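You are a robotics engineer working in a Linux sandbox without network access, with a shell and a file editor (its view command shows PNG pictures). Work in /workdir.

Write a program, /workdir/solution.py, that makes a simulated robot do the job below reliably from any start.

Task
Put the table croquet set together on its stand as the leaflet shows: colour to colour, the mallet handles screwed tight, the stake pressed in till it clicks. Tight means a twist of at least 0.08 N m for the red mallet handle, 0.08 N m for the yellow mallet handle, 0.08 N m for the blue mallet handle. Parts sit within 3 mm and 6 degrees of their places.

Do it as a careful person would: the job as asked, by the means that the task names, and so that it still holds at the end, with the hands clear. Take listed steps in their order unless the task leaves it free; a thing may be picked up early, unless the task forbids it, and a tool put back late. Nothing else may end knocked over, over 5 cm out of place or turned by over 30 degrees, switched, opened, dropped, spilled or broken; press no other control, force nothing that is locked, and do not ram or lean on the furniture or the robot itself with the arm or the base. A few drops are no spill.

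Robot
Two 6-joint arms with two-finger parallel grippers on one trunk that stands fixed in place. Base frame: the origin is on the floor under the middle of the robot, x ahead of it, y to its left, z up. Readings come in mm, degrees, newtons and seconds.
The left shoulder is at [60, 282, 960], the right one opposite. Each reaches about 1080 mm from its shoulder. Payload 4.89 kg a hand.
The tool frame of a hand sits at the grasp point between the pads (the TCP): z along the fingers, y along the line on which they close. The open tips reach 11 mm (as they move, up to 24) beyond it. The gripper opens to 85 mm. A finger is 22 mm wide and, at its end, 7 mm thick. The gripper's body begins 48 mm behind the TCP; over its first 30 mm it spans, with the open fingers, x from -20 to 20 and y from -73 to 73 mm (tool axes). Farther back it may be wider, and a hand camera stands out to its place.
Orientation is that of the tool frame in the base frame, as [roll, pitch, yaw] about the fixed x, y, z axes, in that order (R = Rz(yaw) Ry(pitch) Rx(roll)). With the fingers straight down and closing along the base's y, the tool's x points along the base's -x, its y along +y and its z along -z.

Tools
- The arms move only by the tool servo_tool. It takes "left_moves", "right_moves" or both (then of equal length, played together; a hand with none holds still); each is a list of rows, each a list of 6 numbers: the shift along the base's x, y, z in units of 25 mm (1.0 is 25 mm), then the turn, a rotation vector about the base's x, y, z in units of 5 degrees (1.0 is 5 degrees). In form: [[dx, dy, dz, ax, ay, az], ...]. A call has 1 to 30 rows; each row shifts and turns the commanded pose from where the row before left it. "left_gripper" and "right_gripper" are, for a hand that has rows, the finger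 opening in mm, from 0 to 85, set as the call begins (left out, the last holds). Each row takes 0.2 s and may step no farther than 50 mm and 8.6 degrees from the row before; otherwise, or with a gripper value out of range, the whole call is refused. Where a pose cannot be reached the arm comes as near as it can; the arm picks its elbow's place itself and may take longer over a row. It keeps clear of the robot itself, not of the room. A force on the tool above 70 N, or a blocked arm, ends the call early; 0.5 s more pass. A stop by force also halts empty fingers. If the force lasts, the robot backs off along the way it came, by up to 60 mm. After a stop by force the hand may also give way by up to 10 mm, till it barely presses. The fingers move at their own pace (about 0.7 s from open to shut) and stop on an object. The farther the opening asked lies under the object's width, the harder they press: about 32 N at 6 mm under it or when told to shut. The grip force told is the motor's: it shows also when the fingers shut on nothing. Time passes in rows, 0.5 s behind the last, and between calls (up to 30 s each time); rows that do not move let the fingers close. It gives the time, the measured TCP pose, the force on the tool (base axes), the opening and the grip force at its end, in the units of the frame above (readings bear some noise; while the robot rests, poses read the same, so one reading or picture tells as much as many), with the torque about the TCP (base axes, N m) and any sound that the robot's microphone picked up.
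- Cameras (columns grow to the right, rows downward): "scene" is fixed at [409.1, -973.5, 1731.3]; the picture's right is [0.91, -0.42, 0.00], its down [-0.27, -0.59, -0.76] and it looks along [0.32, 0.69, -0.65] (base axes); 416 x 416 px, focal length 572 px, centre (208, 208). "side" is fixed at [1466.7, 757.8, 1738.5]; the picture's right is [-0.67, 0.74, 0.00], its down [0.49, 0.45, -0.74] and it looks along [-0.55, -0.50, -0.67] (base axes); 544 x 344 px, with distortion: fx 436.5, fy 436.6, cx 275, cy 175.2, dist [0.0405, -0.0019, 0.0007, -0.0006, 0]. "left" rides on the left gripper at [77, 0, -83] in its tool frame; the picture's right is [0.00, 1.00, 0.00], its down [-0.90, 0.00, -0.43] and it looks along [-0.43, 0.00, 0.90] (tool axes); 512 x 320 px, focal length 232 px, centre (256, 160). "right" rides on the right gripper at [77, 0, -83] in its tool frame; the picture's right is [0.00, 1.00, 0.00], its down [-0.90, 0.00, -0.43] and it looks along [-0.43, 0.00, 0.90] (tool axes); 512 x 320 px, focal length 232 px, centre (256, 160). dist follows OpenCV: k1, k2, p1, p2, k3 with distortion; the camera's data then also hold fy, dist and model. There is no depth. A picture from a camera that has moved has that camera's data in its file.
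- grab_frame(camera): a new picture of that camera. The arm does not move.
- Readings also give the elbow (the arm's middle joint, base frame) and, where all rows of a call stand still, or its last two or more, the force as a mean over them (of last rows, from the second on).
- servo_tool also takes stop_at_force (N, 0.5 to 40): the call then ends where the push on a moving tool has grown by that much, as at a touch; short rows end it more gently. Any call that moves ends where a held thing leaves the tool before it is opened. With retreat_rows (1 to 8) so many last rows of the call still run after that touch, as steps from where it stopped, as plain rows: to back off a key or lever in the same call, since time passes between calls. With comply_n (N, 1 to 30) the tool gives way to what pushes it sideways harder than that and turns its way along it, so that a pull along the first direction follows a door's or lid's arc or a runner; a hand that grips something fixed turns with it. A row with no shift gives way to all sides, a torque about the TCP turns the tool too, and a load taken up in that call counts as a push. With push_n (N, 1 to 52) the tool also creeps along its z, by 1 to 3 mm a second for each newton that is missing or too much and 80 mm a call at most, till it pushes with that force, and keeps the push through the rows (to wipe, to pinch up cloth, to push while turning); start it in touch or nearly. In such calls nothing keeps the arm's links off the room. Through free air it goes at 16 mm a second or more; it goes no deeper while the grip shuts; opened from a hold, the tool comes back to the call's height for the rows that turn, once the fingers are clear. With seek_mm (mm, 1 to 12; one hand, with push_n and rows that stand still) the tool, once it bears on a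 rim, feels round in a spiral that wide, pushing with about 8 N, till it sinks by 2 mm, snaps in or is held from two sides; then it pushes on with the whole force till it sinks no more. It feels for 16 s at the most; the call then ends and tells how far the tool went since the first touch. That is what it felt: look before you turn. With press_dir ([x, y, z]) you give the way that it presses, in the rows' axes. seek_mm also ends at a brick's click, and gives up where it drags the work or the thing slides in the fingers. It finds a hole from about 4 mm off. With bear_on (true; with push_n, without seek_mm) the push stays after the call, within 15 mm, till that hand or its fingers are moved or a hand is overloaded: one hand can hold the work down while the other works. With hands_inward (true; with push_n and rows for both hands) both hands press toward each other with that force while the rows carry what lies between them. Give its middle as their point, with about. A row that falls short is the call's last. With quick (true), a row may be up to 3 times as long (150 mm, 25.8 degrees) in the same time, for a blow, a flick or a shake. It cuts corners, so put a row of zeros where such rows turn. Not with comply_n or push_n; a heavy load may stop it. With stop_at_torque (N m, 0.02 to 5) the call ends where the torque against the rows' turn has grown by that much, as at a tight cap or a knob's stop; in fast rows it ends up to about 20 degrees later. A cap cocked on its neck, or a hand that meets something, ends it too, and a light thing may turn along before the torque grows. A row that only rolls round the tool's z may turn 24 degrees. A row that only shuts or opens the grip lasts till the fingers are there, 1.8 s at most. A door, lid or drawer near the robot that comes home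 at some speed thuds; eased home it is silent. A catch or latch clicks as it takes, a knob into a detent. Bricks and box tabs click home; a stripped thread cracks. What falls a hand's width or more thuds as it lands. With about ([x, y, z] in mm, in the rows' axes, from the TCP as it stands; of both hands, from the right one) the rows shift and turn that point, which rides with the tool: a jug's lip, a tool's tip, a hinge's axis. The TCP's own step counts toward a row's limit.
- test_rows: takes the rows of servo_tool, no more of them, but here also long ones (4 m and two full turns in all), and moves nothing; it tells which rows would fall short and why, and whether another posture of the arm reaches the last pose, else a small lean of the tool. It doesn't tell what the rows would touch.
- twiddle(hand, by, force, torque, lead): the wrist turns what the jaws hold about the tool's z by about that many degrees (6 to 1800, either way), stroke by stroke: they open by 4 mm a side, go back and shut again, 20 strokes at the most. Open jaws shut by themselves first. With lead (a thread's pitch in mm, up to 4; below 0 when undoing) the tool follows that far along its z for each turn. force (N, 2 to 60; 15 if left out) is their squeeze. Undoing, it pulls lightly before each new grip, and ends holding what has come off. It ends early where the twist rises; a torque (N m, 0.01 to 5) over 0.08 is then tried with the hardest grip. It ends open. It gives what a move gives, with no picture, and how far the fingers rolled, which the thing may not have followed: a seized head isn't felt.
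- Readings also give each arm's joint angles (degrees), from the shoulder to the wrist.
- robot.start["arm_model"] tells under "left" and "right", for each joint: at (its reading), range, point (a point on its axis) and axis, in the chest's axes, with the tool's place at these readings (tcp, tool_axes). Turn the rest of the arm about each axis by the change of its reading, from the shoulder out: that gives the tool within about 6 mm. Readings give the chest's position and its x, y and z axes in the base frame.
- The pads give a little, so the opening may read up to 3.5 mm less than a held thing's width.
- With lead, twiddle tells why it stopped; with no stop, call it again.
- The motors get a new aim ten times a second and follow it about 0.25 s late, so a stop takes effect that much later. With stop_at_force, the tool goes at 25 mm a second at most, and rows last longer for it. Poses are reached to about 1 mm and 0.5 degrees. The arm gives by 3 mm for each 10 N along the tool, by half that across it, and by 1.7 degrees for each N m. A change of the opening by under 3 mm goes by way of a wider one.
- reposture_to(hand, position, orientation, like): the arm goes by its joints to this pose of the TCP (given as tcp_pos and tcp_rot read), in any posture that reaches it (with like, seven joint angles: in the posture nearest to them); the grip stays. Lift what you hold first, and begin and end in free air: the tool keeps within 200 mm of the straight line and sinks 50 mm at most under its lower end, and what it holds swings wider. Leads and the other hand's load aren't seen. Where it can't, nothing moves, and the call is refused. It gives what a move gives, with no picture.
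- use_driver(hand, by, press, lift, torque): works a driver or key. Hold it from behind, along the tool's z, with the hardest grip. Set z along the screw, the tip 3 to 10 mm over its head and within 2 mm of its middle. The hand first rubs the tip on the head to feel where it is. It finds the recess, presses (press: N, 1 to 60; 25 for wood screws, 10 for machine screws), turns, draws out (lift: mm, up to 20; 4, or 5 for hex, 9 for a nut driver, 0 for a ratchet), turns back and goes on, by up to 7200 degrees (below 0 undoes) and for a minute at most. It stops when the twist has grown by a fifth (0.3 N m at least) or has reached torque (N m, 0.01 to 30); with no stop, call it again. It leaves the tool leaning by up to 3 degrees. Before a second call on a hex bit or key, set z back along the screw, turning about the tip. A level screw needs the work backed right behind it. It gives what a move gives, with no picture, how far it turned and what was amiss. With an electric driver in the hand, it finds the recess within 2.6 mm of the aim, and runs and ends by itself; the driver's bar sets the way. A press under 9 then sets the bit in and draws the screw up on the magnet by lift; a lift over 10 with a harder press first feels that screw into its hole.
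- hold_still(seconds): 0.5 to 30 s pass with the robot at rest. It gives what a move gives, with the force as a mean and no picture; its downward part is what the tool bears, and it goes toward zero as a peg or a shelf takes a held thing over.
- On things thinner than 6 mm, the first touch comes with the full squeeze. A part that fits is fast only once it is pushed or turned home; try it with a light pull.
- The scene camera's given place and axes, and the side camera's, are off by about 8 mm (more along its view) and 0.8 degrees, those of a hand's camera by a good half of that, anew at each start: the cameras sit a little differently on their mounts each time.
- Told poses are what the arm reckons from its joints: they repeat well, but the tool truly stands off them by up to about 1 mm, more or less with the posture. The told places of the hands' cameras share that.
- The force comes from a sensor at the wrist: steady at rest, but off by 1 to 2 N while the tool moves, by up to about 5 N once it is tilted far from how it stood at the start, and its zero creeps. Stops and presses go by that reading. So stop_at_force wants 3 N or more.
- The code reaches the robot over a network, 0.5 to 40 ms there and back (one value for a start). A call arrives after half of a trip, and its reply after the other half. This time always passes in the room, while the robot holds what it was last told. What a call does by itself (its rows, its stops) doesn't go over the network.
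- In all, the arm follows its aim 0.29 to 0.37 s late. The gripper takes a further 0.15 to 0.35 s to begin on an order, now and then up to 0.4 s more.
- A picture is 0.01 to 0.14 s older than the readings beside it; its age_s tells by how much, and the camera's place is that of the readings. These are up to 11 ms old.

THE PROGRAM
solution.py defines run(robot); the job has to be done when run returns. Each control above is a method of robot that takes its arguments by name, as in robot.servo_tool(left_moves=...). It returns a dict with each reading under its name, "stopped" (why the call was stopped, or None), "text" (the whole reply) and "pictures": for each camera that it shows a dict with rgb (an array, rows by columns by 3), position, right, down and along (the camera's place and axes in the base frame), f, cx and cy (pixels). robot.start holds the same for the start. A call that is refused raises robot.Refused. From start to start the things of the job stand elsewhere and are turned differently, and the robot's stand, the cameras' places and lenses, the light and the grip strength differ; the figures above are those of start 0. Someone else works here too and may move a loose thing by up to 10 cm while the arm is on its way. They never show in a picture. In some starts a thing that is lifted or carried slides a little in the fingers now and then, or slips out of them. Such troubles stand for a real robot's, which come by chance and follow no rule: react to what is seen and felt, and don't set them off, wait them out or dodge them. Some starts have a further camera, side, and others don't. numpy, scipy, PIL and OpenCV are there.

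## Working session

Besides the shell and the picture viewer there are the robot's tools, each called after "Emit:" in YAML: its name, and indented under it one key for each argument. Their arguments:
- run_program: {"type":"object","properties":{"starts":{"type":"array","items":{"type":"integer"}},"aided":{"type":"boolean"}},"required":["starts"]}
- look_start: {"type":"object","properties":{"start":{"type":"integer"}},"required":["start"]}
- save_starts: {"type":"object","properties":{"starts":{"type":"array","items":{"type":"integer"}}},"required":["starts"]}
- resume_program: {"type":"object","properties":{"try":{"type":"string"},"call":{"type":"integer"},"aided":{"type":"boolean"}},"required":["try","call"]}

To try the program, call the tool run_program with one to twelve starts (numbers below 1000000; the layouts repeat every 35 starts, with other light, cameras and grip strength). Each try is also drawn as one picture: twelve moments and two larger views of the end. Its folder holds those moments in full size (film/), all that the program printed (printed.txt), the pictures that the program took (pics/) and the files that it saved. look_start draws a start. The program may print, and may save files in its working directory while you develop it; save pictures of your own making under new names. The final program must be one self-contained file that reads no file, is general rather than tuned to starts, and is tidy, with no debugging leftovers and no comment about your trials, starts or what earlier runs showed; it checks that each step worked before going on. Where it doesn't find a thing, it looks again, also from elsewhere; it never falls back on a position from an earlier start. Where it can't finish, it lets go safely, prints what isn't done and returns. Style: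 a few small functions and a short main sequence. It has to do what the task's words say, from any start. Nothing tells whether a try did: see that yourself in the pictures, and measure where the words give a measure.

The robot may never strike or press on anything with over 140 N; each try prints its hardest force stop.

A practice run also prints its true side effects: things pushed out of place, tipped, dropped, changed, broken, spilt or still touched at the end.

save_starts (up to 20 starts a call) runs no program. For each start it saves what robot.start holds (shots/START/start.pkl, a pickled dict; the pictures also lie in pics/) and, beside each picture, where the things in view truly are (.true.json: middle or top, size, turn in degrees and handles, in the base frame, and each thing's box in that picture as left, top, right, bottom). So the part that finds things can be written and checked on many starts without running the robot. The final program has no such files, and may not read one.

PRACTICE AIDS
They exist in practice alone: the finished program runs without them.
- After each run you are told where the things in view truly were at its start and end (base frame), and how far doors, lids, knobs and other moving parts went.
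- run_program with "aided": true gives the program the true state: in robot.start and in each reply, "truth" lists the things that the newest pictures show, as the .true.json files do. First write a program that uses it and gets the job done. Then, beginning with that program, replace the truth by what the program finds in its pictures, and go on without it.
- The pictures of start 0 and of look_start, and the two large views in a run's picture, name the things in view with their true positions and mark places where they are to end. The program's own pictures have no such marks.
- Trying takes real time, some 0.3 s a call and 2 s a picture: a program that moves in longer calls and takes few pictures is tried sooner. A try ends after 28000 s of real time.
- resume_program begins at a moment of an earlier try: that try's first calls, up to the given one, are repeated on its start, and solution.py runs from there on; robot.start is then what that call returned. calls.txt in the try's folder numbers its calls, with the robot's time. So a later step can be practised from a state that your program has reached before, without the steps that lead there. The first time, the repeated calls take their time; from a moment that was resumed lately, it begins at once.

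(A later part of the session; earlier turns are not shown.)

```bash
cd /workdir/dev; cat src/a_geometry.py src/c_motion.py
```

```text
"""Put the table croquet set together on its stand, in the order of the leaflet.

Lengths are in mm and angles in degrees. A pose is a 4 x 4 matrix in the base frame.
Things are found by fitting the outlines of their shapes to the hand cameras' pictures.
"""
import contextlib
import copy
import itertools
import re
from dataclasses import dataclass

import cv2
import numpy as np
from numpy.linalg import inv, norm
from scipy.spatial.transform import Rotation

TABLE = 740.0
WORK_AREA = np.array([[570, -680], [1090, 680]])
COLOURS = ("red", "yellow", "blue")


class Trouble(Exception):
    """A step did not work out."""


# ------------------------------------------------------------------ geometry

def shift(x=0.0, y=0.0, z=0.0):
    pose = np.eye(4)
    pose[:3, 3] = x, y, z
    return pose


def turn(x=0.0, y=0.0, z=0.0):
    pose = np.eye(4)
    pose[:3, :3] = cv2.Rodrigues(np.radians([x, y, z], dtype=float))[0]
    return pose


def carried(pose, points):
    """Points of a body's own frame, with the body at a pose (or at each of many)."""
    return points @ pose[..., :3, :3].swapaxes(-1, -2) + pose[..., None, :3, 3]


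def step(start, end):
    """The shift and the rotation vector from one pose to another."""
    rotation = Rotation.from_matrix(end[:3, :3] @ start[:3, :3].T)
    return end[:3, 3] - start[:3, 3], rotation.as_rotvec(degrees=True)


def angle(a, b):
    """The angle between unit vectors."""
    return np.degrees(np.arccos(np.clip((a * b).sum(-1), -1, 1)))


def spins(count):
    return np.array([turn(z=360 * i / count) for i in range(count)])


def lathe(*profile):
    """Points on a body that is round about z, from pairs of radius and height."""
    return np.vstack([carried(spins(32), np.array([[r, 0, z]]))[:, 0] for r, z in profile])


def slab(a, b, corner, *heights):
    """Points on a rectangle with round corners and half sides a and b, at some heights."""
    arc = np.radians([0, 30, 60, 90])
    return np.array([[i * (a - corner + corner * np.cos(t)), j * (b - corner + corner * np.sin(t)), z]
                     for i in (-1, 1) for j in (-1, 1) for t in arc for z in heights])


def beads(blocks):
    """Spheres (x, y, z, radius) that fill blocks given as middle and half sides."""
    spheres = []
    for block in blocks:
        radius = min(block[3:])
        lines = [c + np.linspace(radius - h, h - radius, 1 + int(np.ceil(2 * (h - radius) / max(radius, 6))))
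                 for c, h in zip(block[:3], block[3:])]
        spheres += [(*point, radius) for point in itertools.product(*lines)]
    return np.array(spheres)


UP = np.array([0, 0, 1.0])
DOWN = turn(y=180)


# ------------------------------------------------------------------ the parts

@dataclass(eq=False)
class Part:
    name: str
    kind: str
    pieces: list        # convex shapes as (points, paint)
    probes: list        # (point, paint) for the coarse search, which starts from the first
    blocks: list        # middle and half sides, for keeping clear
    rests: list         # ways it may lie: (attitude, height of the first probe over the table, yaws to try)
    twins: np.ndarray   # turns that leave it the same
    grips: list         # holds with which it can be put in place: (tool pose in its frame, width, cost)
    seat: np.ndarray = None     # its place in the stand's frame
    catches: list = ()          # holds for taking it up when it has fallen over, to hand it on
    touches: list = ()          # holds for the work on it once it is in its seat
    girth: float = 0.0          # how far from the z axis its probes show
    axis: int = 2               # along which its pieces are stacked
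    pose: np.ndarray = None     # where it was last seen
    mounted: bool = False       # it is on the stand
    clicked: bool = False
    done: bool = False
    failures: int = 0

    def centre(self, pose=None):
        return carried(self.pose if pose is None else pose, np.array([self.blocks[0][:3]], float))[..., 0, :]

    def anchor(self, pose):
        return carried(pose, np.array([self.probes[0][0]], float))[..., 0, :]

    def in_sight(self, eye):
        """Its pieces as they cover each other, seen from a point of its frame: holes first, if they face that way."""
        def depth(piece):
            return -1 if piece[1] == "hole" else abs(eye - eye.clip(piece[0].min(0), piece[0].max(0)))[self.axis]
        return sorted((piece for piece in self.pieces if piece[1] != "hole" or eye[2] > 40), key=depth)

    def points(self, pose):
        return carried(pose, np.vstack([points for points, _ in self.pieces]))


def upright(pose):
    return pose[..., 2, 2] > 0.75


def grips(point, yaw, width, backs, leans=range(-30, 61, 15), cost=0):
    """Holds on a point of a part, from its top or leaning; a positive lean brings the camera on top."""
    return [(shift(*point) @ turn(z=yaw) @ DOWN @ turn(y=lean) @ shift(z=-back), width, cost + 2 * i + abs(lean) / 15)
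            for lean in leans for i, back in enumerate(backs)]


ACROSS = (-120, -105, -90, -75, -60, 60, 75, 90, 105, 120)


def make_stand():
    base = np.vstack([slab(135, 77.5, 2, 1, 18.5), slab(133.5, 76, 1, 20)])
    pieces, probes = [(base, "wood")], [((0, 34, 27), "yellow")]
    blocks, holds = [(0, 0, 10, 135, 77.5, 10), (0, -58, 28, 131, 5, 8)], []
    for u, colour in zip((-88, 0, 88), COLOURS):
        pieces += [(slab(37.8, 17.8, 0.1, 20, 29.3) + (u, 50, 0), colour),
                   (lathe((12.7, 20), (12.7, 24)) + (u, -6, 0), colour)]
        probes += [((u + i, v, 27), colour) for i, v in ((-25, 34), (25, 34), (-25, 66), (25, 66), (-10, -6), (10, -6))]
        probes += [((u + i, -30, 20), "wood") for i in (-30, 30)]
        blocks += [(u, 50, 24.7, 37.8, 17.8, 4.7)]
        holds += grips((u, 50, 24), 0, 35.6, (21,), cost=abs(u) / 20) + grips((u, 50, 24), 180, 35.6, (21,), cost=abs(u) / 20)
    pieces += [(lathe((2.4, 36)) + (i * u, -58, 0), "hole") for u in (26, 68, 84, 126) for i in (-1, 1)]
    probes += [((u, v, 20), "wood") for u in (-105, -47, 47, 105) for v in (-70, -45)]
    return Part("stand", "stand", pieces, probes, blocks, [(np.eye(4), 27, 90)], spins(1), holds)


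def make_head(colour, u):
    def stretch(*ends):
        return carried(turn(y=90), np.vstack([slab(11.2, 11.2, 4, x) if abs(x) > 32 else slab(12.9, 12.9, 5, x) for x in ends]))

    pieces = [(stretch(-21.7, 21.7), colour), (lathe((5.3, 13)), "hole")]
    pieces += [piece for s in (-1, 1) for piece in ((stretch(21.7 * s, 26.3 * s), "pale band"), (stretch(26.3 * s, 31 * s, 33 * s), colour))]
    probes = [((x, y, 3), colour) for x, y in ((0, 0), (0, -9), (0, 9), (-16, -7), (-16, 7), (16, -7), (16, 7), (-30, 0), (30, 0))]
    rests = [(np.eye(4), 19, 24), (turn(y=90), 36, 12)]
    holds = grips((0, 0, 0), 0, 26, (20, 24)) + grips((0, 0, 0), 90, 66, (13, 17, 21), cost=12)
    catches = holds + [(turn(x=roll) @ turn(y=90) @ hold, width, cost)      # on end, it is held aslant and so topples when set down
                       for roll in range(0, 360, 90) for hold, width, cost in grips((0, 0, 19), 0, 26, (20,), (-30, 30, 45))]
    return Part(f"{colour} mallet head", "head", pieces, probes, [(0, 0, 0, 33, 13, 13)], rests, spins(2),
                holds, shift(u, 50, 33), catches, axis=0)


def make_ball(colour, u):
    body = lathe(*[(16.1 * np.cos(t), 16.1 * np.sin(t)) for t in np.radians(np.arange(-85, 86, 10))])
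    probes = [((0, 0, 0), colour)] + [(point, colour) for point in lathe((11, 0))[::4]]
    twins = np.array([spin @ turn(y=lean) for spin in spins(12) for lean in (0, 15, 30, -15, -30)])
    holds = [(DOWN @ shift(z=-back), 32, back - 13) for back in (13, 18)]
    return Part(f"{colour} ball", "ball", [(body, colour)], probes, [(0, 0, 0, 16, 16, 16)], [(np.eye(4), 20, 1)], twins,
                holds, shift(u, -6, 38), holds)


def make_handle(colour, u):
    pieces = [(lathe((7.5, 12), (7.5, 15)), "pale"), (lathe((6, 15), (6, 142)), "pale"),
              (lathe((6.5, 142), (8, 145), (8, 199), (6, 202)), colour)]
    probes = [((0, 0, z), colour) for z in (172, 147, 155, 163, 181, 189, 197)] + [((0, 0, z), "pale") for z in (130, 105, 80)]
    rests = [(np.eye(4), 180, 1), (turn(y=90), 14, 72), (turn(y=90), 30, 72)]
    catches = [hold for z in (110, 130, 85, 60, 35) for hold in grips((0, 0, z), 0, 12, (12, 18, 21, 23.3), ACROSS, abs(110 - z) / 10)]
    return Part(f"{colour} mallet handle", "handle", pieces, probes, [(0, 0, 101, 8, 8, 101)], rests, spins(24),
                grips((0, 0, 178), 0, 16, (10, 18, 22, 26)), shift(u, 50, 43), catches, grips((0, 0, 178), 0, 34, (18,), (0,)), 7)


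def make_hoop(number, u):
    leg = lathe((0.5, 0), (1.5, 1), (1.5, 60))
    bar = carried(shift(z=66.5) @ turn(y=90), lathe((1.5, -14), (1.5, 14)))
    pieces = [(leg + (21, 0, 0), "wire"), (leg - (21, 0, 0), "wire"), (bar, "wire")]
    probes = [((x, 0, 66.5), "white") for x in (0, -15, -8, 8, 15)] + [((x, 0, z), "wire") for x in (-21, 21) for z in (56, 42, 28)]
    rests = [(np.eye(4), 74.5, 48), (turn(x=90), 7, 48)]
    catches = [hold for x in (-21, 21) for z in (22, 38, 8) for yaw in (90, 77, 103)
               for hold in grips((x, 0, z), yaw, 3, (14, 24.5), ACROSS, abs(z - 22) / 4)]
    catches += grips((21, 0, 22), 0, 3, (14,), (-90,)) + grips((21, 0, 22), 180, 3, (14,), (90,))
    leans = range(-30, 46, 15)      # only in the hoop's plane: pads that lie askew to the wire twist it in its holes
    return Part(f"hoop {number}", "hoop", pieces, probes, [(0, 0, 34, 22.5, 1.5, 34)], rests, spins(2),
                grips((0, 0, 66.5), 0, 3, (10, 17), leans), shift(u, -58, 20), catches, grips((0, 0, 66.5), 0, 24, (17.5,)))


def make_stake():
    bands = ((15, 62, "pale"), (62, 71, "blue band"), (75, 84, "yellow"), (88, 97, "red band"))
    pieces = [(lathe((7, low), (7, high)), paint) for low, high, paint in bands] + [(lathe((7, 97), (7, 99), (3, 108)), "pale")]
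    probes = [((0, 0, z), paint) for z, paint in ((92.5, "red band"), (79.5, "yellow"), (66.5, "blue band"), (45, "pale"), (102, "pale"))]
    rests = [(np.eye(4), 101.5, 1), (turn(y=90), 13, 36), (turn(y=90), 25, 36), (turn(y=75), 30, 36), (turn(y=105), 16, 36)]
    catches = [hold for z in (45, 25, 65, 90) for hold in grips((0, 0, z), 0, 14, (12, 19, 22, 23.3), ACROSS, abs(40 - z) / 4)]
    return Part("stake", "stake", pieces, probes, [(0, 0, 54, 7, 7, 54)], rests, spins(24),
                grips((0, 0, 86), 0, 14, (12, 19, 23, 27)), shift(0, -58, 22), catches, grips((0, 0, 108), 0, 0, (24,)), 7)


def make_parts():
    """The parts, in the order of the leaflet's steps."""
    parts = [make(colour, u) for make in (make_head, make_ball, make_handle) for colour, u in zip(COLOURS, (-88, 0, 88))]
    return parts + [make_hoop(i + 1, u) for i, u in enumerate((-105, -47, 47, 105))] + [make_stake()]


def finger_blocks(opening):
    """Both fingers in the tool frame; their tips swing forward as they close."""
    tip = 24.3 - 57 * (1 - np.sqrt(1 - (opening / 114 - 0.105) ** 2))
    inner = opening / 2
    return [block for s in (-1, 1) for block in (
        (0, s * (inner + 3.6), tip - 19, 11, 3.6, 19),
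        (0, s * (inner + 7), tip - 29, 11, 7, 14),
        (0, s * (inner + 14), tip - 57, 14, 14, 14))]


HAND_BLOCKS = [(0, 0, -70, 22, 62, 22), (0, 0, -150, 42, 42, 70), (52, 0, -108, 30, 14, 14), (82, 0, -93, 27, 27, 27)]



# ------------------------------------------------------------------ moving

class Arm:
    """One arm with its hand and camera. Both arms share the latest readings."""

    kind = "hand"

    def __init__(self, robot, readings, side):
        self.robot, self.readings, self.side = robot, readings, side
        self.sign = 1 if side == "left" else -1
        self.base = np.array([60, 420 * self.sign, 960.0])
        self.home = shift(660, 460 * self.sign, 1090) @ DOWN
        self.mount, self.tint, self.calibrated = np.eye(4), None, False
        self.load = None    # the part in the fingers and the tool's pose in its frame
        self.width = 0.0    # of what the fingers last closed on
        self.shut = 0.0     # the opening that they were then told

    @property
    def pose(self):
        pose = shift(*self.readings[f"{self.side}_tcp_pos"])
        pose[:3, :3] = Rotation.from_euler("xyz", self.readings[f"{self.side}_tcp_rot"], degrees=True).as_matrix()
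        return pose

    @property
    def opening(self):
        return self.readings[f"{self.side}_opening"]

    @property
    def weight(self):
        return -self.readings[f"{self.side}_force"][2]

    @property
    def blocks(self):
        return finger_blocks(self.opening) + HAND_BLOCKS

    def holds(self):
        """Whether the load is still between the fingers."""
        if self.opening < (self.width + self.shut) / 2:
            self.load = None
        return self.load is not None

    def call(self, control, **arguments):
        try:
            reply = getattr(self.robot, control)(**arguments)
        except self.robot.Refused as refusal:
            raise Trouble(f"{control} was refused: {refusal}") from None
        self.readings.update(reply)
        return reply

    def view(self):
        picture = self.call("grab_frame", camera=self.side)["pictures"][self.side]
        view = View(picture, self.pose, self.opening, self.mount, self.tint)
        self.tint = view.tint
        return view

    def rows(self, rows, opening=None, **options):
        if opening is not None:
            options[f"{self.side}_gripper"] = float(np.clip(opening, 0, 85))
        return self.call("servo_tool", **{f"{self.side}_moves": [list(map(float, row)) for row in rows]}, **options)

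    def grip(self, opening):
        self.rows([np.zeros(6)], opening)

    def clasp(self, width, pressing=False):
        """Close on a thing and tell whether it is there. Wire that lies flat is nipped gently, the tips pressed on the table."""
        self.width, self.shut = width, 2 * pressing
        if pressing:
            self.rows([np.zeros(6)] * 3, push_n=12)
            self.rows([np.zeros(6)] * 8, self.shut, push_n=12)
        else:
            self.grip(0)
        return max(width - 5, (width + self.shut) / 2) < self.opening < width + 3

    def follow(self, poses, opening=None, **options):
        """Pass through poses, a row for each. Gives the last reply."""
        for first in range(0, len(poses), 28):
            way = [self.pose, *poses[first:first + 28]]
            steps = [step(a, b) for a, b in zip(way, way[1:])]
            reply = self.rows([np.r_[d / 25, w / 5] for d, w in steps] + [np.zeros(6)] * 2, opening, **options)
            opening = None
            if self.load and not self.holds():
                raise Trouble("it slipped out of the fingers")
            if reply["stopped"]:
                break
        return reply

    def line(self, goal, pace=20, **options):
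        """Go straight to a pose, by rows of at most pace mm."""
        start = self.pose
        d, w = step(start, goal)
        count = int(max(norm(d) / pace, norm(w) / 6)) + 1
        return self.follow([shift(*start[:3, 3] + d * s) @ turn(*w * s) @ shift(*-start[:3, 3]) @ start
                            for s in np.arange(1, count + 1) / count], **options)

    def settle(self, goal, within=0.6):
        """Go straight to a pose and take out what the arm is off by."""
        for _ in range(3):
            d, w = step(self.pose, goal)
            if max(norm(d), norm(w)) < within:
                return
            self.line(goal)

    def wrist(self, poses):
        """For tool poses: the arm's heading and the axis across it, the wrist's middle and the wrist link's way."""
        middle = poses[:, :3, 3] - 242 * poses[:, :3, 2]
        x, y = (middle - self.base)[:, :2].T
        heading = np.arctan2(y, x) + self.sign * np.arcsin(133 / np.maximum(np.hypot(x, y), 134))
        across = np.c_[-np.sin(heading), np.cos(heading), np.zeros(len(poses))]
        link = np.cross(poses[:, :3, 2], across)
        return heading, across, middle, link / (norm(link, axis=1, keepdims=True) + 1e-9)

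    def strain(self, poses):
        """How near tool poses are to the arm's limits: 0 is easy, 1 or more cannot be done."""
        _, across, middle, link = self.wrist(poses)
        stretch = norm(middle - 100 * link + 133 * self.sign * across - self.base, axis=1)
        roll, sideways = angle(-poses[:, :3, 0], link), abs((poses[:, :3, 2] * across).sum(1))
        return np.max([(stretch - 770) / 40, (380 - stretch) / 60, (roll - 138) / 33, (sideways - 0.6) / 0.3], 0).clip(0)

    def links(self, poses):
        """Spheres along the wrist, the forearm and the upper arm, for each tool pose."""
        _, across, middle, link = self.wrist(poses)
        inward = -133 * self.sign * across
        bend = middle - 100 * link
        way = bend - inward - self.base
        stretch = norm(way, axis=1, keepdims=True)
        along = np.minimum((425 ** 2 - 392 ** 2 + stretch ** 2) / (2 * stretch), 425)
        elbow = self.base + (along * way + np.sqrt(425 ** 2 - along ** 2) * np.cross(way, across)) / stretch
        chain = ((middle, bend, 52), (bend, bend - inward, 52), (bend - inward, elbow, 50), (elbow + inward, self.base + inward, 65))
        return np.stack([np.c_[a + (b - a) * s, np.full(len(a), r)] for a, b, r in chain for s in np.linspace(0, 1, 5)], 1)

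    def unfold(self, pose):
        """A pose as position, lean and yaw, the yaw such that it changes smoothly within the wrist's range."""
        heading, _, _, link = self.wrist(pose[None])
        axis = np.cross(-UP, pose[:3, 2])
        lean = axis / (norm(axis) + 1e-9) * angle(-UP, pose[:3, 2])
        level = turn(*-lean) @ pose @ DOWN
        roll = np.arctan2(link[0] @ pose[:3, 1], -link[0] @ pose[:3, 0])
        near = np.degrees(heading[0] - roll)
        yaw = near + (np.degrees(np.arctan2(level[1, 0], level[0, 0])) - near + 180) % 360 - 180
        return np.r_[pose[:3, 3], lean[:2], yaw]


def fold(points):
    """The poses for rows of position, lean and yaw."""
    zero = np.zeros((len(points), 1))
    rotation = Rotation.from_rotvec(np.c_[points[:, 3:5], zero], degrees=True) * Rotation.from_euler("z", points[:, 5:], degrees=True)
    poses = np.tile(np.eye(4), (len(points), 1, 1))
    poses[:, :3, :3], poses[:, :3, 3] = rotation.as_matrix(), points[:, :3]
    return poses @ DOWN


def extent(change):
    """How many path samples a change of position, lean and yaw takes."""
    return np.maximum(norm(change[..., :3], axis=-1) / 12, norm(change[..., 3:], axis=-1) / 3.5)


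def between(*points):
    """Path samples along straight lines through some points, without the first."""
    return np.vstack([np.linspace(a, b, int(extent(b - a)) + 2)[1:] for a, b in zip(points, points[1:])])


class Bench:
    """The arms and what is known about the things on the table."""

    def __init__(self, robot):
        readings = dict(robot.start)
        self.left, self.right = self.arms = [Arm(robot, readings, side) for side in ("left", "right")]
        self.stand, self.parts = make_stand(), make_parts()
        self.room = None    # for each cell of the table, how far off the nearest thing or edge is
        self.walls = np.array([950.0, 625.0])   # where the leaflet and the furniture to the left may begin
        self.rack = None    # where the handles stood at first
        self.mirages = []   # kinds and places at which a close look found nothing
        self.misses = []    # places at which the fingers did not get hold
        self.random = np.random.default_rng(0)

    def other(self, arm):
        return self.left if arm is self.right else self.right

    def holder(self):
        return next((arm for arm in self.arms if arm.holds()), None)

    def known(self):
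        return [part for part in self.parts if part.pose is not None]

    def seat(self, part):
        return self.stand.pose @ part.seat

    def set_stand(self, pose):
        for part in self.parts:
            if part.mounted:
                part.pose = pose @ inv(self.stand.pose) @ part.pose
        self.stand.pose = pose

    def set_loose(self, part, pose):
        """Note where a part lies. There is room for the fingers round it."""
        part.pose = pose
        self.walls = np.maximum(self.walls, part.centre()[:2] + (40, 70))

    def clearance(self, arm, poses, opening, ignore=(), floor=TABLE + 35, laden=True):
        """For tool poses, how far the arm and its load stay from everything else."""
        spheres = beads(finger_blocks(opening) + HAND_BLOCKS)
        if arm.load and laden:
            part, hold = arm.load
            load = beads(part.blocks)
            spheres = np.vstack([spheres, np.c_[carried(inv(hold), load[:, :3]), load[:, 3]]])
            ignore = [*ignore, part]
        links = arm.links(poses)
        points = np.concatenate([carried(poses, spheres[:, :3]), links[..., :3]], 1)
        radii = np.r_[spheres[:, 3], links[0, :, 3]]
        x, y, z = np.moveaxis(points, -1, 0)
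        walls = np.maximum(np.minimum(self.walls[0] + 0.45 * (z - TABLE) - x, self.walls[1] - y), z - 1005)
        gaps = np.minimum(walls, radii + 4 * (z - radii - floor))
        for thing in [self.stand, *self.known(), *(other for other in self.arms if other.load and other is not arm)]:
            if thing.pose is not None and thing not in ignore:
                local = carried(inv(thing.pose), points)
                for block in thing.blocks:
                    corner = min(*block[3:], {"stand": 1, "hand": 3, "head": 4}.get(thing.kind, 16))
                    outside = (abs(local - block[:3]) - block[3:] + corner).clip(0)
                    gaps = np.minimum(gaps, np.sqrt((outside ** 2).sum(-1)) - corner)
        return (gaps - radii).min(1)

    def apart(self, arm, poses):
        """For tool poses, how far the two arms stay from each other."""
        def spheres(arm, poses):
            hand = np.concatenate([carried(poses, np.array([[15, 0, -50.0], [20, 0, -130]])), np.full((len(poses), 2, 1), 90)], 2)
            return np.concatenate([hand, arm.links(poses)], 1)
        mine, its = spheres(arm, poses)[:, :, None], spheres(self.other(arm), self.other(arm).pose[None])
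        gaps = norm(mine[..., :3] - its[..., :3], axis=-1) - mine[..., 3] - its[..., 3]
        if self.other(arm).load:
            gaps[:, :2, :2] = np.inf    # the hands meet, and clearance has their true shapes
        return gaps.min((1, 2))

    def route(self, arm, goal, opening):
        """Path samples to a pose that keep clear of everything. Trees of clear lines grow from both ends till they meet."""
        start, end = arm.unfold(arm.pose), arm.unfold(goal)
        ends = fold(np.array([start, end]))
        slack = self.clearance(arm, ends, opening) - 1
        limit, spacing = max(1, arm.strain(ends).max() + 0.02), min(20, self.apart(arm, ends).min() - 5)
        edge = min(640, start[0] - 1, end[0] - 1)       # the way stays over the table

        def fine(points):
            poses = fold(points)
            need = np.min([slack[i] + 2 * (extent(points - point) - 3).clip(0) for i, point in enumerate((start, end))], 0).clip(max=18)
            return (points[:, 0].min() > edge and arm.strain(poses).max() < limit and self.apart(arm, poses).min() > spacing
                    and (self.clearance(arm, poses, opening) >= need).all())

        def joined(a, b):
            return fine(between(a, b)[::-5]) and fine(between(a, b))

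        def shortened(chain):
            reached = next(i for i in range(len(chain) - 1, 0, -1) if i == 1 or joined(chain[0], chain[i]))
            return chain[:1] + (shortened(chain[reached:]) if reached < len(chain) - 1 else chain[-1:])

        def vias():
            for height, point in itertools.product(np.arange(max(start[2], end[2]) + 30, 1140, 30), (start, end)):
                yield np.r_[point[:2], height, point[3:]]
            for scale in np.geomspace(0.5, 2, 2000) * self.random.uniform(0.3, 1, 2000):
                point = start + (end - start) * self.random.uniform(-0.3, 1.3, 2).clip(0, 1).repeat(3)
                yield point + scale * self.random.normal((-40, 0, 120, 0, 0, 0), (70, 70, 60, 10, 10, 15))

        if joined(start, end):
            return between(start, end)
        trees = [[start]], [[end]]
        for via in (via for via in vias() if fine(via[None])):
            chains = [min(tree, key=lambda chain: extent(via - chain[-1])) + [via] for tree in trees]
            reached = [joined(*chain[-2:]) for chain in chains]
            if all(reached):
                return between(*shortened(chains[0] + chains[1][-2::-1]))
            for tree, chain in itertools.compress(zip(trees, chains), reached):
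                tree.append(chain)
        raise Trouble("there is no clear way for the arm")

    def travel(self, arm, goal, opening=None):
        """Take a hand to a pose through free air, the other arm out of the way unless it holds something out."""
        crowded = self.apart(arm, fold(between(arm.unfold(arm.pose), arm.unfold(goal)))).min() < 100
        if crowded and goal is not arm.home and not self.other(arm).load:
            self.park(self.other(arm))
        if opening is not None and opening < arm.opening - 3:
            arm.grip(opening)
        for _ in range(2):
            path = self.route(arm, goal, max(arm.opening, opening or 0))
            stopped = arm.follow(fold(path)[::-2][::-1], opening if opening and opening > arm.opening + 3 else None)["stopped"]
            if "left the tool" not in (stopped or ""):      # that is late word of a slip, and no reason to stay
                break
        if stopped or norm(step(arm.pose, goal)[0]) > 10:
            raise Trouble(f"the {arm.side} arm did not get there ({stopped})")

    def park(self, arm):
        if norm(step(arm.pose, arm.home)[0]) > 10:
            self.travel(arm, arm.home)

    def viewpoint(self, arm, point, distance, yaw=0):
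        """A clear pose from which the camera sees a point, near to a distance and to a yaw from the arm's heading."""
        heading = np.degrees(np.arctan2(*(point - arm.base)[1::-1]))
        options = np.array(list(itertools.product(range(-150, 151, 15), (0, 40, 80, 130), (0, 15, 30), (0, 50, 100))))
        poses = np.array([shift(*point) @ turn(z=heading) @ shift(-back) @ turn(y=-lean) @ turn(z=roll) @ DOWN
                          @ shift(0.33 * (distance + far) - 77, 0, 83 - 0.94 * (distance + far))
                          for roll, far, lean, back in options])
        strain = arm.strain(poses)
        cost = abs(options - (yaw, 0, 0, 0)) @ (0.1, 0.04, 0.15, 0.05) + 3 * strain + 100 * (strain > 0.9)
        best = np.argsort(cost)[:120]
        clear = self.clearance(arm, poses[best], arm.opening) > 18
        if cost[best[clear.argmax()]] > 100 or not clear.any():
            raise Trouble("there is no place to look from")
        return poses[best[clear.argmax()]]

    def look(self, arm, point, distance, yaw=0):
        self.travel(arm, self.viewpoint(arm, point, distance, yaw))
        return arm.view()

    def nearest_arm(self, point):
        return min(self.arms, key=lambda arm: norm(point - arm.base))
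```

```bash
cd /workdir/dev; cat src/e_job.py
```

```text
# ------------------------------------------------------------------ taking and placing

LIFT, BACK = 45, 70
PLAY = {"hoop": 18, "stand": 12}    # how much wider than a part the fingers let go, where that is not 8
SINK = {"head": (3, 7, 8), "ball": (1, 4, 5), "handle": (-2, 2.5, 4), "hoop": (2, 11, 8), "stake": (-4, 9, 20)}
# over a part's seat: the height to lower it to, the height from which it is in, and the force to stop at


def fallen(bench, part):
    return not upright(part.pose) and not bench.holder()


def nested(bench, part):
    """Whether a loose head lies about its cradle, from whose colour it does not stand out."""
    return part.kind == "head" and not bench.holder() and norm(part.centre() - part.centre(bench.seat(part))) < 30


def best_tool(bench, arm, part, pose, hold, opening, ignore=()):
    """The cheapest way to have a hold on a part at a pose, as cost and twin."""
    tools = pose @ part.twins @ hold
    stages = np.stack([tools, tools @ shift(z=-BACK / 2), tools @ shift(z=-BACK), shift(z=LIFT) @ tools], 1)
    if bench.holder() not in (None, arm, *ignore):      # out of the other hand, it is not lifted
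        stages[:, 3] = tools
    strain = arm.strain(stages.reshape(-1, 4, 4)).reshape(-1, 4).max(1)
    cost = 8 * strain + angle(tools[:, :3, 2], -UP) / 7 + angle(-tools[:, :3, 0], arm.wrist(tools)[3]) / 40
    cost += 25 * sum((1 - norm(tools[:, :3, 3] - place, axis=1) / 40).clip(0) for place in bench.misses)
    cost[strain >= 1] = np.inf
    floor = TABLE + 20 if part is bench.stand else part.points(pose)[:, 2].min()
    usable = np.isfinite(cost)
    if usable.any():
        gap = bench.clearance(arm, stages[usable].reshape(-1, 4, 4), opening, [part, *ignore], np.clip(floor, TABLE, TABLE + 20), False)
        gap = gap.reshape(-1, 4).min(1)
        cost[usable] += np.where(gap > 0, 1.5 * (10 - gap).clip(0), np.inf)
    return cost.min(), part.twins[cost.argmin()]


def placing(bench, arm, part, goal, hold, width):
    """The cheapest way to put a part at a goal with a hold, as cost and twin. What stands on the stand goes along with it."""
    riders = [other for other in bench.parts if other.mounted and part is bench.stand]
    return best_tool(bench, arm, part, goal, hold, width + PLAY.get(part.kind, 8), [bench.other(arm), *riders])


def choices(bench, part, goal):
    """The ways to take a part next, as (cost, arm, hold, width): best such as lead to its goal, else catches."""
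    giver = bench.holder()
    arms = [arm for arm in bench.arms if arm is not giver]
    ways = [(cost + placing(bench, arm, part, goal, hold, width)[0], arm, hold, width)
            for arm in arms for hold, width, cost in part.grips if not fallen(bench, part)]
    ways = [way for way in ways if np.isfinite(way[0])]
    if not (giver and ways):
        ways += [(cost + 100, arm, hold, width) for arm in arms for hold, width, cost in part.catches]
    return sorted(ways, key=lambda way: way[0])


def plan(bench, part, ways):
    """The arm, the hold, the width and the finger opening with which a part is best taken, or None."""
    best = np.inf, None
    for (cost, arm, hold, width), play in itertools.product(ways, (8,) if fallen(bench, part) else (18, 8)):
        cost += (18 - play) / 2 + norm(part.centre() - arm.base) / 50
        if cost < best[0]:
            taking, twin = best_tool(bench, arm, part, part.pose, hold, width + play)
            best = min(best, (cost + taking, (arm, twin @ hold, width, width + play)), key=lambda option: option[0])
    return best[1]


def hold_out(bench, giver, ways):
    """Hold a part out, leaning toward the other hand, so that this can take it in one of some ways."""
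    part, hold = giver.load
    taker = bench.other(giver)
    points = bench.random.uniform((650, -250, 880, 10, -45, 0), (780, 250, 1080, 80, 15, 360), (3000, 6))
    tools = fold(points * (1, 1, 1, -giver.sign, 1, 1))
    holds = np.array([twin @ way[2] for way in ways[:12] for twin in part.twins[::1 + len(part.twins) // 12]])
    takes = (tools[:, None] @ inv(hold) @ holds).reshape(-1, 4, 4)
    hard = taker.strain(takes) + angle(takes[:, :3, 2], np.array([0.3, -0.6 * taker.sign, -0.74])) / 60
    cost = 2 * giver.strain(tools) + hard.reshape(len(tools), -1).min(1) + (points[:, 2] + abs(points[:, 1])) / 500
    best = np.argsort(cost)[:300]
    clear = np.minimum(bench.clearance(giver, tools[best], giver.opening) - 30, 1 - giver.strain(tools[best])) > 0
    for tool in tools[best[clear][:20]]:
        part.pose = tool @ inv(hold)
        if plan(bench, part, ways[:12]):
            bench.travel(giver, tool)
            return see_load(giver, giver.view())
    raise Trouble("it cannot be handed over")


def approach(bench, part, goal):
    """Bring a suitable hand in front of a part, and see that the part lies as was thought. Gives the plan."""
    giver = bench.holder()
    if fallen(bench, part):
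        locate(bench, part)
    for attempt in range(6):
        ways = choices(bench, part, goal)
        if giver and (attempt == 0 or not plan(bench, part, ways)):
            hold_out(bench, giver, ways)
        chosen = plan(bench, part, ways)
        if chosen:
            arm, hold, _, opening = chosen
            bench.travel(arm, part.pose @ hold @ shift(z=-BACK), opening)
            study(bench, arm.view(), part)
            if max(map(norm, step(arm.pose @ shift(z=BACK), part.pose @ hold))) < 9 + 3 * attempt:
                return chosen
        elif not giver:
            if attempt > 1:
                break
            locate(bench, part)
    raise Trouble("no way was found to take it")


def study(bench, view, part):
    """Take from a close picture how a part lies."""
    giver = bench.holder()
    if nested(bench, part):
        part.pose = fit([view], part, part.pose, part.pose, (2, 4, 0, 0, 0, 3))[0]
    elif giver or fallen(bench, part):
        part.pose = fit([view], part, part.pose, shift(*part.centre()), (2, 2, 2 if giver else 0.5, 0.4, 0.4, 0.4), (7, 4, 2))[0]
    else:
        see(bench, view, part)
    if giver:
        giver.load = part, inv(part.pose) @ giver.pose


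def grasp(bench, part, goal):
    """Close the fingers on a part. Gives the arm, its hold, and the weight that it felt with the hand empty."""
    for _ in range(2):
        arm, hold, width, opening = approach(bench, part, goal)
        tool = part.pose @ hold
        arm.line(tool @ shift(z=-40))
        tare = arm.weight
        flat = part.kind == "hoop" and fallen(bench, part)      # for wire that lies flat, the tips go down till they touch
        touched = arm.line(tool @ shift(z=7 * flat), stop_at_force=6)["stopped"]
        if norm(step(arm.pose, tool)[0]) < (7.5 if flat and not touched else 5) and arm.clasp(width, bool(flat and touched)):
            return arm, inv(part.pose) @ arm.pose, tare
        bench.misses.append(tool[:3, 3])
        withdraw(arm, opening)
    raise Trouble("the fingers did not close on it")


def withdraw(arm, opening):
    """Let go and draw the hand straight back."""
    arm.load = None
    arm.grip(opening)
    arm.settle(arm.pose @ shift(z=-BACK), within=5)


def take(bench, part):
    """Take a part out of the other hand, or lift it from where it lies, making sure that nothing comes along."""
    giver = bench.holder()
    arm, hold, tare = grasp(bench, part, bench.seat(part))
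    arm.load, tool = (part, hold), arm.pose
    if giver:
        withdraw(giver, giver.width + 18)
        return bench.park(giver)
    arm.line(shift(z=28) @ tool, pace=10)
    if arm.weight - tare > 2.7:
        arm.line(tool, pace=5, stop_at_force=8)
        withdraw(arm, arm.width + 8)
        raise Trouble("it is stuck")
    arm.line(shift(z=LIFT) @ tool)


def pick(bench, part):
    """Get a part into a hand that can put it in its seat. Gives the arm."""
    for _ in range(4):
        arm = bench.holder()
        if arm and arm.load[1][2, 2] < -0.4:
            cost, twin = placing(bench, arm, part, bench.seat(part), arm.load[1], arm.width)
            if np.isfinite(cost):
                arm.load = part, twin @ arm.load[1]
                return arm
        take(bench, part)
    raise Trouble("its place cannot be reached")


def sound(bench, arm):
    """Feel how far a hoop has slid down in the fingers, by setting its legs on the stand beside their holes."""
    part, hold = arm.load
    tool = bench.seat(part) @ shift(y=-10) @ hold
    arm.line(shift(z=LIFT) @ tool)
    arm.line(shift(z=-10) @ tool, pace=3, stop_at_force=4)
    arm.load = part, shift(z=arm.pose[2, 3] - tool[2, 3]) @ hold
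    arm.line(shift(z=LIFT) @ arm.pose)


def line_up(bench, arm, part):
    """Bring a held part over its seat, looking at both. Gives the tool's pose at the seat."""
    sounded = False
    beside = shift(y=-10 * (part.kind == "hoop"))       # in line with the other hoops, its tip would not show against them
    for attempt in range(7):
        hold = arm.load[1]
        above = shift(z=LIFT) @ bench.seat(part) @ beside @ hold
        off = max(map(norm, step(arm.pose, above)))
        if attempt and off < 3:
            return bench.seat(part) @ hold
        if off > 25:
            bench.travel(arm, above)
        else:
            arm.line(above)
        view = arm.view()
        see_load(arm, view)
        see(bench, view, bench.stand)
        if part.kind == "hoop" and abs(arm.load[1][0, 3] - hold[0, 3]) > 2.2 and not sounded:   # a picture does not tell down from along
            sound(bench, arm)
            sounded = True
    raise Trouble("it could not be lined up with its place")


def place(bench, arm, part):
    """Lower a held part into its seat and let go. Where it stands on the rim, look again, then try a little to each side."""
    height, entered, force = SINK[part.kind]
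    for aside in ((0, 0), (0, 0), (1.8, 0), (-1.8, 0), (0, 1.8), (0, -1.8)):
        tool = line_up(bench, arm, part)
        tool[:3, 3] += bench.stand.pose[:3, :2] @ aside
        arm.settle(shift(z=22) @ tool)
        weight = arm.weight
        part.clicked = "snap" in arm.line(shift(z=height) @ tool, pace=4, stop_at_force=force)["text"]
        perched = part.kind == "head" and weight - arm.weight > 2.5     # one end bears on the rim while the other sinks
        if arm.pose[2, 3] - tool[2, 3] < entered and not perched:
            part.pose, part.mounted = bench.seat(part), True
            return withdraw(arm, arm.width + PLAY.get(part.kind, 8))
        arm.line(shift(z=22) @ tool)
    raise Trouble("it did not go in")


def put_down(bench, arm):
    """Lower what a hand holds onto a free spot of the table, and let go."""
    part, hold = arm.load
    depth = max(24, part.points(inv(hold))[:, 2].max())
    spots = table_grid(5).reshape(-1, 3)
    tools = np.tile(DOWN, (len(spots), 1, 1))
    tools[:, :3, 3] = spots + (depth + 60) * UP
    merit = bench.room.ravel().clip(max=110) * ~over(bench.stand.pose, spots, 70) - abs(spots[:, 1]) / 20 - 100 * arm.strain(tools)
    bench.travel(arm, tools[merit.argmax()])
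    arm.line(shift(z=-68) @ arm.pose, stop_at_force=4)
    withdraw(arm, arm.width + 18)
    part.pose = None


def hole_up(bench, part):
    return any(shows_hole(view, part.pose) for view in locate(bench, part)) and upright(part.pose)


def roll(bench, part):
    """Take a head by its ends, tip it over its edge and let it settle on its next face."""
    before, after = (hold for hold, _, _ in grips((0, 0, 0), 90, 66, (13,), (-15, 45)))
    arm = bench.nearest_arm(part.centre())
    cost, twin = best_tool(bench, arm, part, part.pose, after, 84)
    if not np.isfinite(cost) or not upright(part.pose):
        raise Trouble("it cannot be rolled where it lies")
    pose = part.pose @ twin
    bench.travel(arm, pose @ before @ shift(z=-BACK), 84)
    if not arm.line(pose @ before, stop_at_force=6)["stopped"] and arm.clasp(66):
        arm.line(shift(z=10) @ pose @ before)
        arm.line(shift(z=10) @ pose @ after)
        arm.line(pose @ after, pace=3, stop_at_force=4)
    withdraw(arm, 84)


def turn_up(bench, part):
    """See that a loose head lies free, its hole on top. If not, lay it on the open table and roll it face by face."""
    if nested(bench, part):
        yaw = np.degrees(np.arctan2(part.pose[1, 0], part.pose[0, 0]))
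        part.pose = shift(*part.centre()[:2], bench.seat(part)[2, 3]) @ turn(z=yaw)
    elif hole_up(bench, part):
        return
    take(bench, part)
    put_down(bench, bench.holder())
    survey(bench, [part])
    for _ in range(6):
        if hole_up(bench, part):
            return
        roll(bench, part)
    raise Trouble("its hole was not found")


# ------------------------------------------------------------------ the stand

def overreach(bench, part, stands):
    """For poses of the stand, how hard it is to get at a part's seat: 0 is easy, 1 or more can hardly be done."""
    def easiest(arms, grips):
        twins = spins(min(len(part.twins), 8))
        holds = np.array([twin @ hold for hold, _, cost in grips if cost <= 2 for twin in twins])
        if part.kind in ("hoop", "stake"):      # the camera and the wrist have to stay away from the handles
            holds = holds[carried(holds, np.array([[82, 0, -93.0], [0, 0, -150]]))[..., 1].max(1) < 60]
        tools = (stands[:, None] @ part.seat @ holds @ shift(z=-BACK)).reshape(-1, 4, 4)
        return np.min([(arm.strain(tools) + angle(tools[:, :3, 2], -UP) / 60).reshape(len(stands), -1) for arm in arms], (0, 2))

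    hard = easiest([bench.nearest_arm(part.centre())], part.grips)
    return np.maximum(hard, easiest(bench.arms, part.touches)) if part.touches else hard


def best_slide(bench, parts):
    """Poses along a free way over the table that brings some parts' seats into easier reach; none if there is no such way."""
    moves = np.array(list(itertools.product(range(-180, 41, 15), range(-180, 181, 15), range(-63, 64, 9))), float)
    ways = np.array([[shift(*move[:2] * share) @ bench.stand.pose @ turn(z=move[2] * share) for share in (0.25, 0.5, 0.75, 1)]
                     for move in moves])
    rim = np.array([(u, v, 0) for u in np.linspace(-135, 135, 19) for v in np.linspace(-77, 77, 11)])
    free = (sample(bench.room, (carried(ways, rim)[..., 1::-1] - WORK_AREA[0, ::-1]) / 5) > 7).all((1, 2))
    ends = np.array([bench.stand.pose, *ways[free, -1]])
    hard = {part: overreach(bench, part, ends).clip(0.4) for part in bench.known() if not part.mounted}
    cost = 200 * np.max([hard[part] for part in parts if part in hard], 0) + 60 * np.max(list(hard.values()), 0)
    best = np.argmin(cost + np.r_[-15, abs(moves[free]) @ (0.1, 0.1, 0.25)])
    return ways[free][best - 1] if best else []


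def bring_stand_near(bench, part):
    """Slide the stand over the table while seats are beyond reach; for the last time before the handles go in."""
    for _ in range(3):
        parts = [other for other in bench.known() if not other.mounted and part.kind in (other.kind, "handle")]
        if max(overreach(bench, other, bench.stand.pose[None])[0] for other in parts) < 0.8:
            return
        survey(bench, [part])
        way = best_slide(bench, parts)
        if not len(way):
            return
        arm, hold, _ = grasp(bench, bench.stand, way[-1])
        for pose in way:
            if arm.line(pose @ hold, pace=6, stop_at_force=25)["stopped"]:
                break
        bench.set_stand(arm.pose @ inv(hold))
        withdraw(arm, arm.width + PLAY["stand"])
        see(bench, arm.view(), bench.stand)


# ------------------------------------------------------------------ finishing

def confirm(bench, part):
    """Make sure that a part is in its seat, from where a hand is or else from a new place. Gives its pose in the seat's frame."""
    point = part.centre(bench.seat(part))
    for arm in bench.arms:
        if norm(arm.pose[:3, 3] - point) < 130:
            with contextlib.suppress(Trouble):
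                return check(bench, arm.view(), part)
    return check(bench, bench.look(bench.nearest_arm(point), point, 200), part)


def hover(bench, part):
    """Bring a hand over a part on the stand, to work on it. Gives the arm and its pose in the seat's frame."""
    options = []
    for arm, (hold, opening, cost) in itertools.product(bench.arms, part.touches):
        effort, twin = best_tool(bench, arm, part, bench.seat(part), hold, opening)
        options.append((effort + cost + 5 * (norm(arm.pose[:3, 3] - part.centre()) > 250), arm, twin @ hold, opening))
    cost, arm, hold, opening = min(options, key=lambda option: option[0])
    if not np.isfinite(cost):
        raise Trouble("no hand can get at it")
    bench.travel(arm, bench.seat(part) @ hold @ shift(z=-BACK), opening)
    return arm, hold


def screw_tight(bench, part):
    """Turn a handle home till the twist has risen well over what is asked."""
    arm, hold = hover(bench, part)
    height = check(bench, arm.view(), part)[2, 3]
    arm.line(shift(z=height) @ bench.seat(part) @ hold, stop_at_force=6)
    for _ in range(4):
        stopped = arm.call("twiddle", hand=arm.side, by=720, force=20, lead=3, torque=0.13)["stopped"] or ""
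        if stopped:
            break
    withdraw(arm, 34)
    twist = re.search(r"([\d.]+) N m", stopped)
    tight = float(twist[1]) >= 0.1 if twist else "torque asked" in stopped
    if check(bench, arm.view(), part)[2, 3] > -4.5 or not tight:
        raise Trouble(f"it is not screwed home ({stopped})")


def straighten(bench, part):
    """Nudge the top of a leaning hoop just past upright, where it stays."""
    arm, hold = hover(bench, part)
    push, before = 12.8, 0
    for _ in range(7):
        lean = np.degrees(check(bench, arm.view(), part)[1, 2])
        if abs(lean) < 3:
            return
        push += 0.9 * np.sign(lean * before)
        seat, before = bench.seat(part), lean
        arm.line(seat @ hold, stop_at_force=4)
        arm.line(seat @ shift(y=-push * np.sign(lean)) @ hold, pace=2)
        arm.line(seat @ hold, pace=3)
        arm.line(seat @ hold @ shift(z=-BACK))
    raise Trouble("it still leans")


def press_home(bench, part):
    """Press on the stake's top with closed fingers, unless it has clicked already."""
    if not part.clicked:
        confirm(bench, part)
        arm, hold = hover(bench, part)
        seat = bench.seat(part)
        part.clicked = "snap" in arm.line(shift(z=-12) @ seat @ hold, pace=4, stop_at_force=25)["text"]
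        arm.line(seat @ hold @ shift(z=-BACK))
    if confirm(bench, part)[2, 3] > 2 and not part.clicked:
        raise Trouble("it did not click")


FINISH = {"head": confirm, "ball": confirm, "handle": screw_tight, "hoop": straighten, "stake": press_home}


# ------------------------------------------------------------------ the job

PATIENCE = 6    # failures after which a part is given up


def install(bench, part):
    """Bring one part from wherever it is to its finished state."""
    if part.pose is None:
        survey(bench, [part] if bench.room is not None else bench.parts)
    if not part.mounted:
        if nested(bench, part) or part.kind == "head" and part.failures and not bench.holder():
            turn_up(bench, part)
        if part.kind in ("head", "ball", "handle") and not bench.holder():
            bring_stand_near(bench, part)
        place(bench, pick(bench, part), part)
    FINISH[part.kind](bench, part)
    part.done = True


def recover(bench, part):
    """After a failure, take a fresh look. A part that is still held gets one more try before it is put down."""
    arm = bench.holder()
    if arm and part.failures % 2:
        return see(bench, bench.look(arm, bench.stand.centre(), 330), bench.stand)
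    if arm:
        put_down(bench, arm)
    survey(bench, [part])


def attempt(step, name, *arguments):
    """Do a step and tell whether it worked."""
    try:
        step(*arguments)
    except Trouble as trouble:
        print(f"{name}: {trouble}")
        return False
    return True


def next_part(bench):
    """The first part of the leaflet that is still to do and not given up. A handle needs its head."""
    places = [tuple(part.seat[:2, 3]) for part in bench.parts]
    return next((part for part, spot in zip(bench.parts, places) if not part.done and part.failures < PATIENCE
                 and (part.kind != "handle" or bench.parts[places.index(spot)].done)), None)


def inspect(bench):
    """Look at the stand from two sides, and put each part that seems amiss back on the list."""
    middle = bench.stand.pose[:3, 3] + 60 * UP
    views = [bench.look(bench.nearest_arm(middle), middle, 300, yaw) for yaw in (-75, 75)]
    see(bench, views[0], bench.stand)
    for part in bench.parts:
        if part.done and part.kind != "head":       # a handle that stands right tells of its head
            pose, score = in_seat(bench, views, part)
            part.done = score > SURE and angle(pose[:3, 2], UP) < 3.5


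def assemble(bench):
    while part := bench.holder().load[0] if bench.holder() else next_part(bench):
        if not attempt(install, part.name, bench, part):
            part.failures += 1
            attempt(recover, part.name, bench, part)
        if part.failures >= PATIENCE and bench.holder():
            withdraw(bench.holder(), 85)


def run(robot):
    bench = Bench(robot)
    assemble(bench)
    for _ in range(3):
        if any(part.done for part in bench.parts) and attempt(inspect, "inspection", bench) and not next_part(bench):
            break
        assemble(bench)
    for arm in bench.arms:
        attempt(bench.park, f"{arm.side} arm", arm)
    missing = [part.name for part in bench.parts if not part.done]
    print("Not done: " + ", ".join(missing) if missing else "The set is together.")
```

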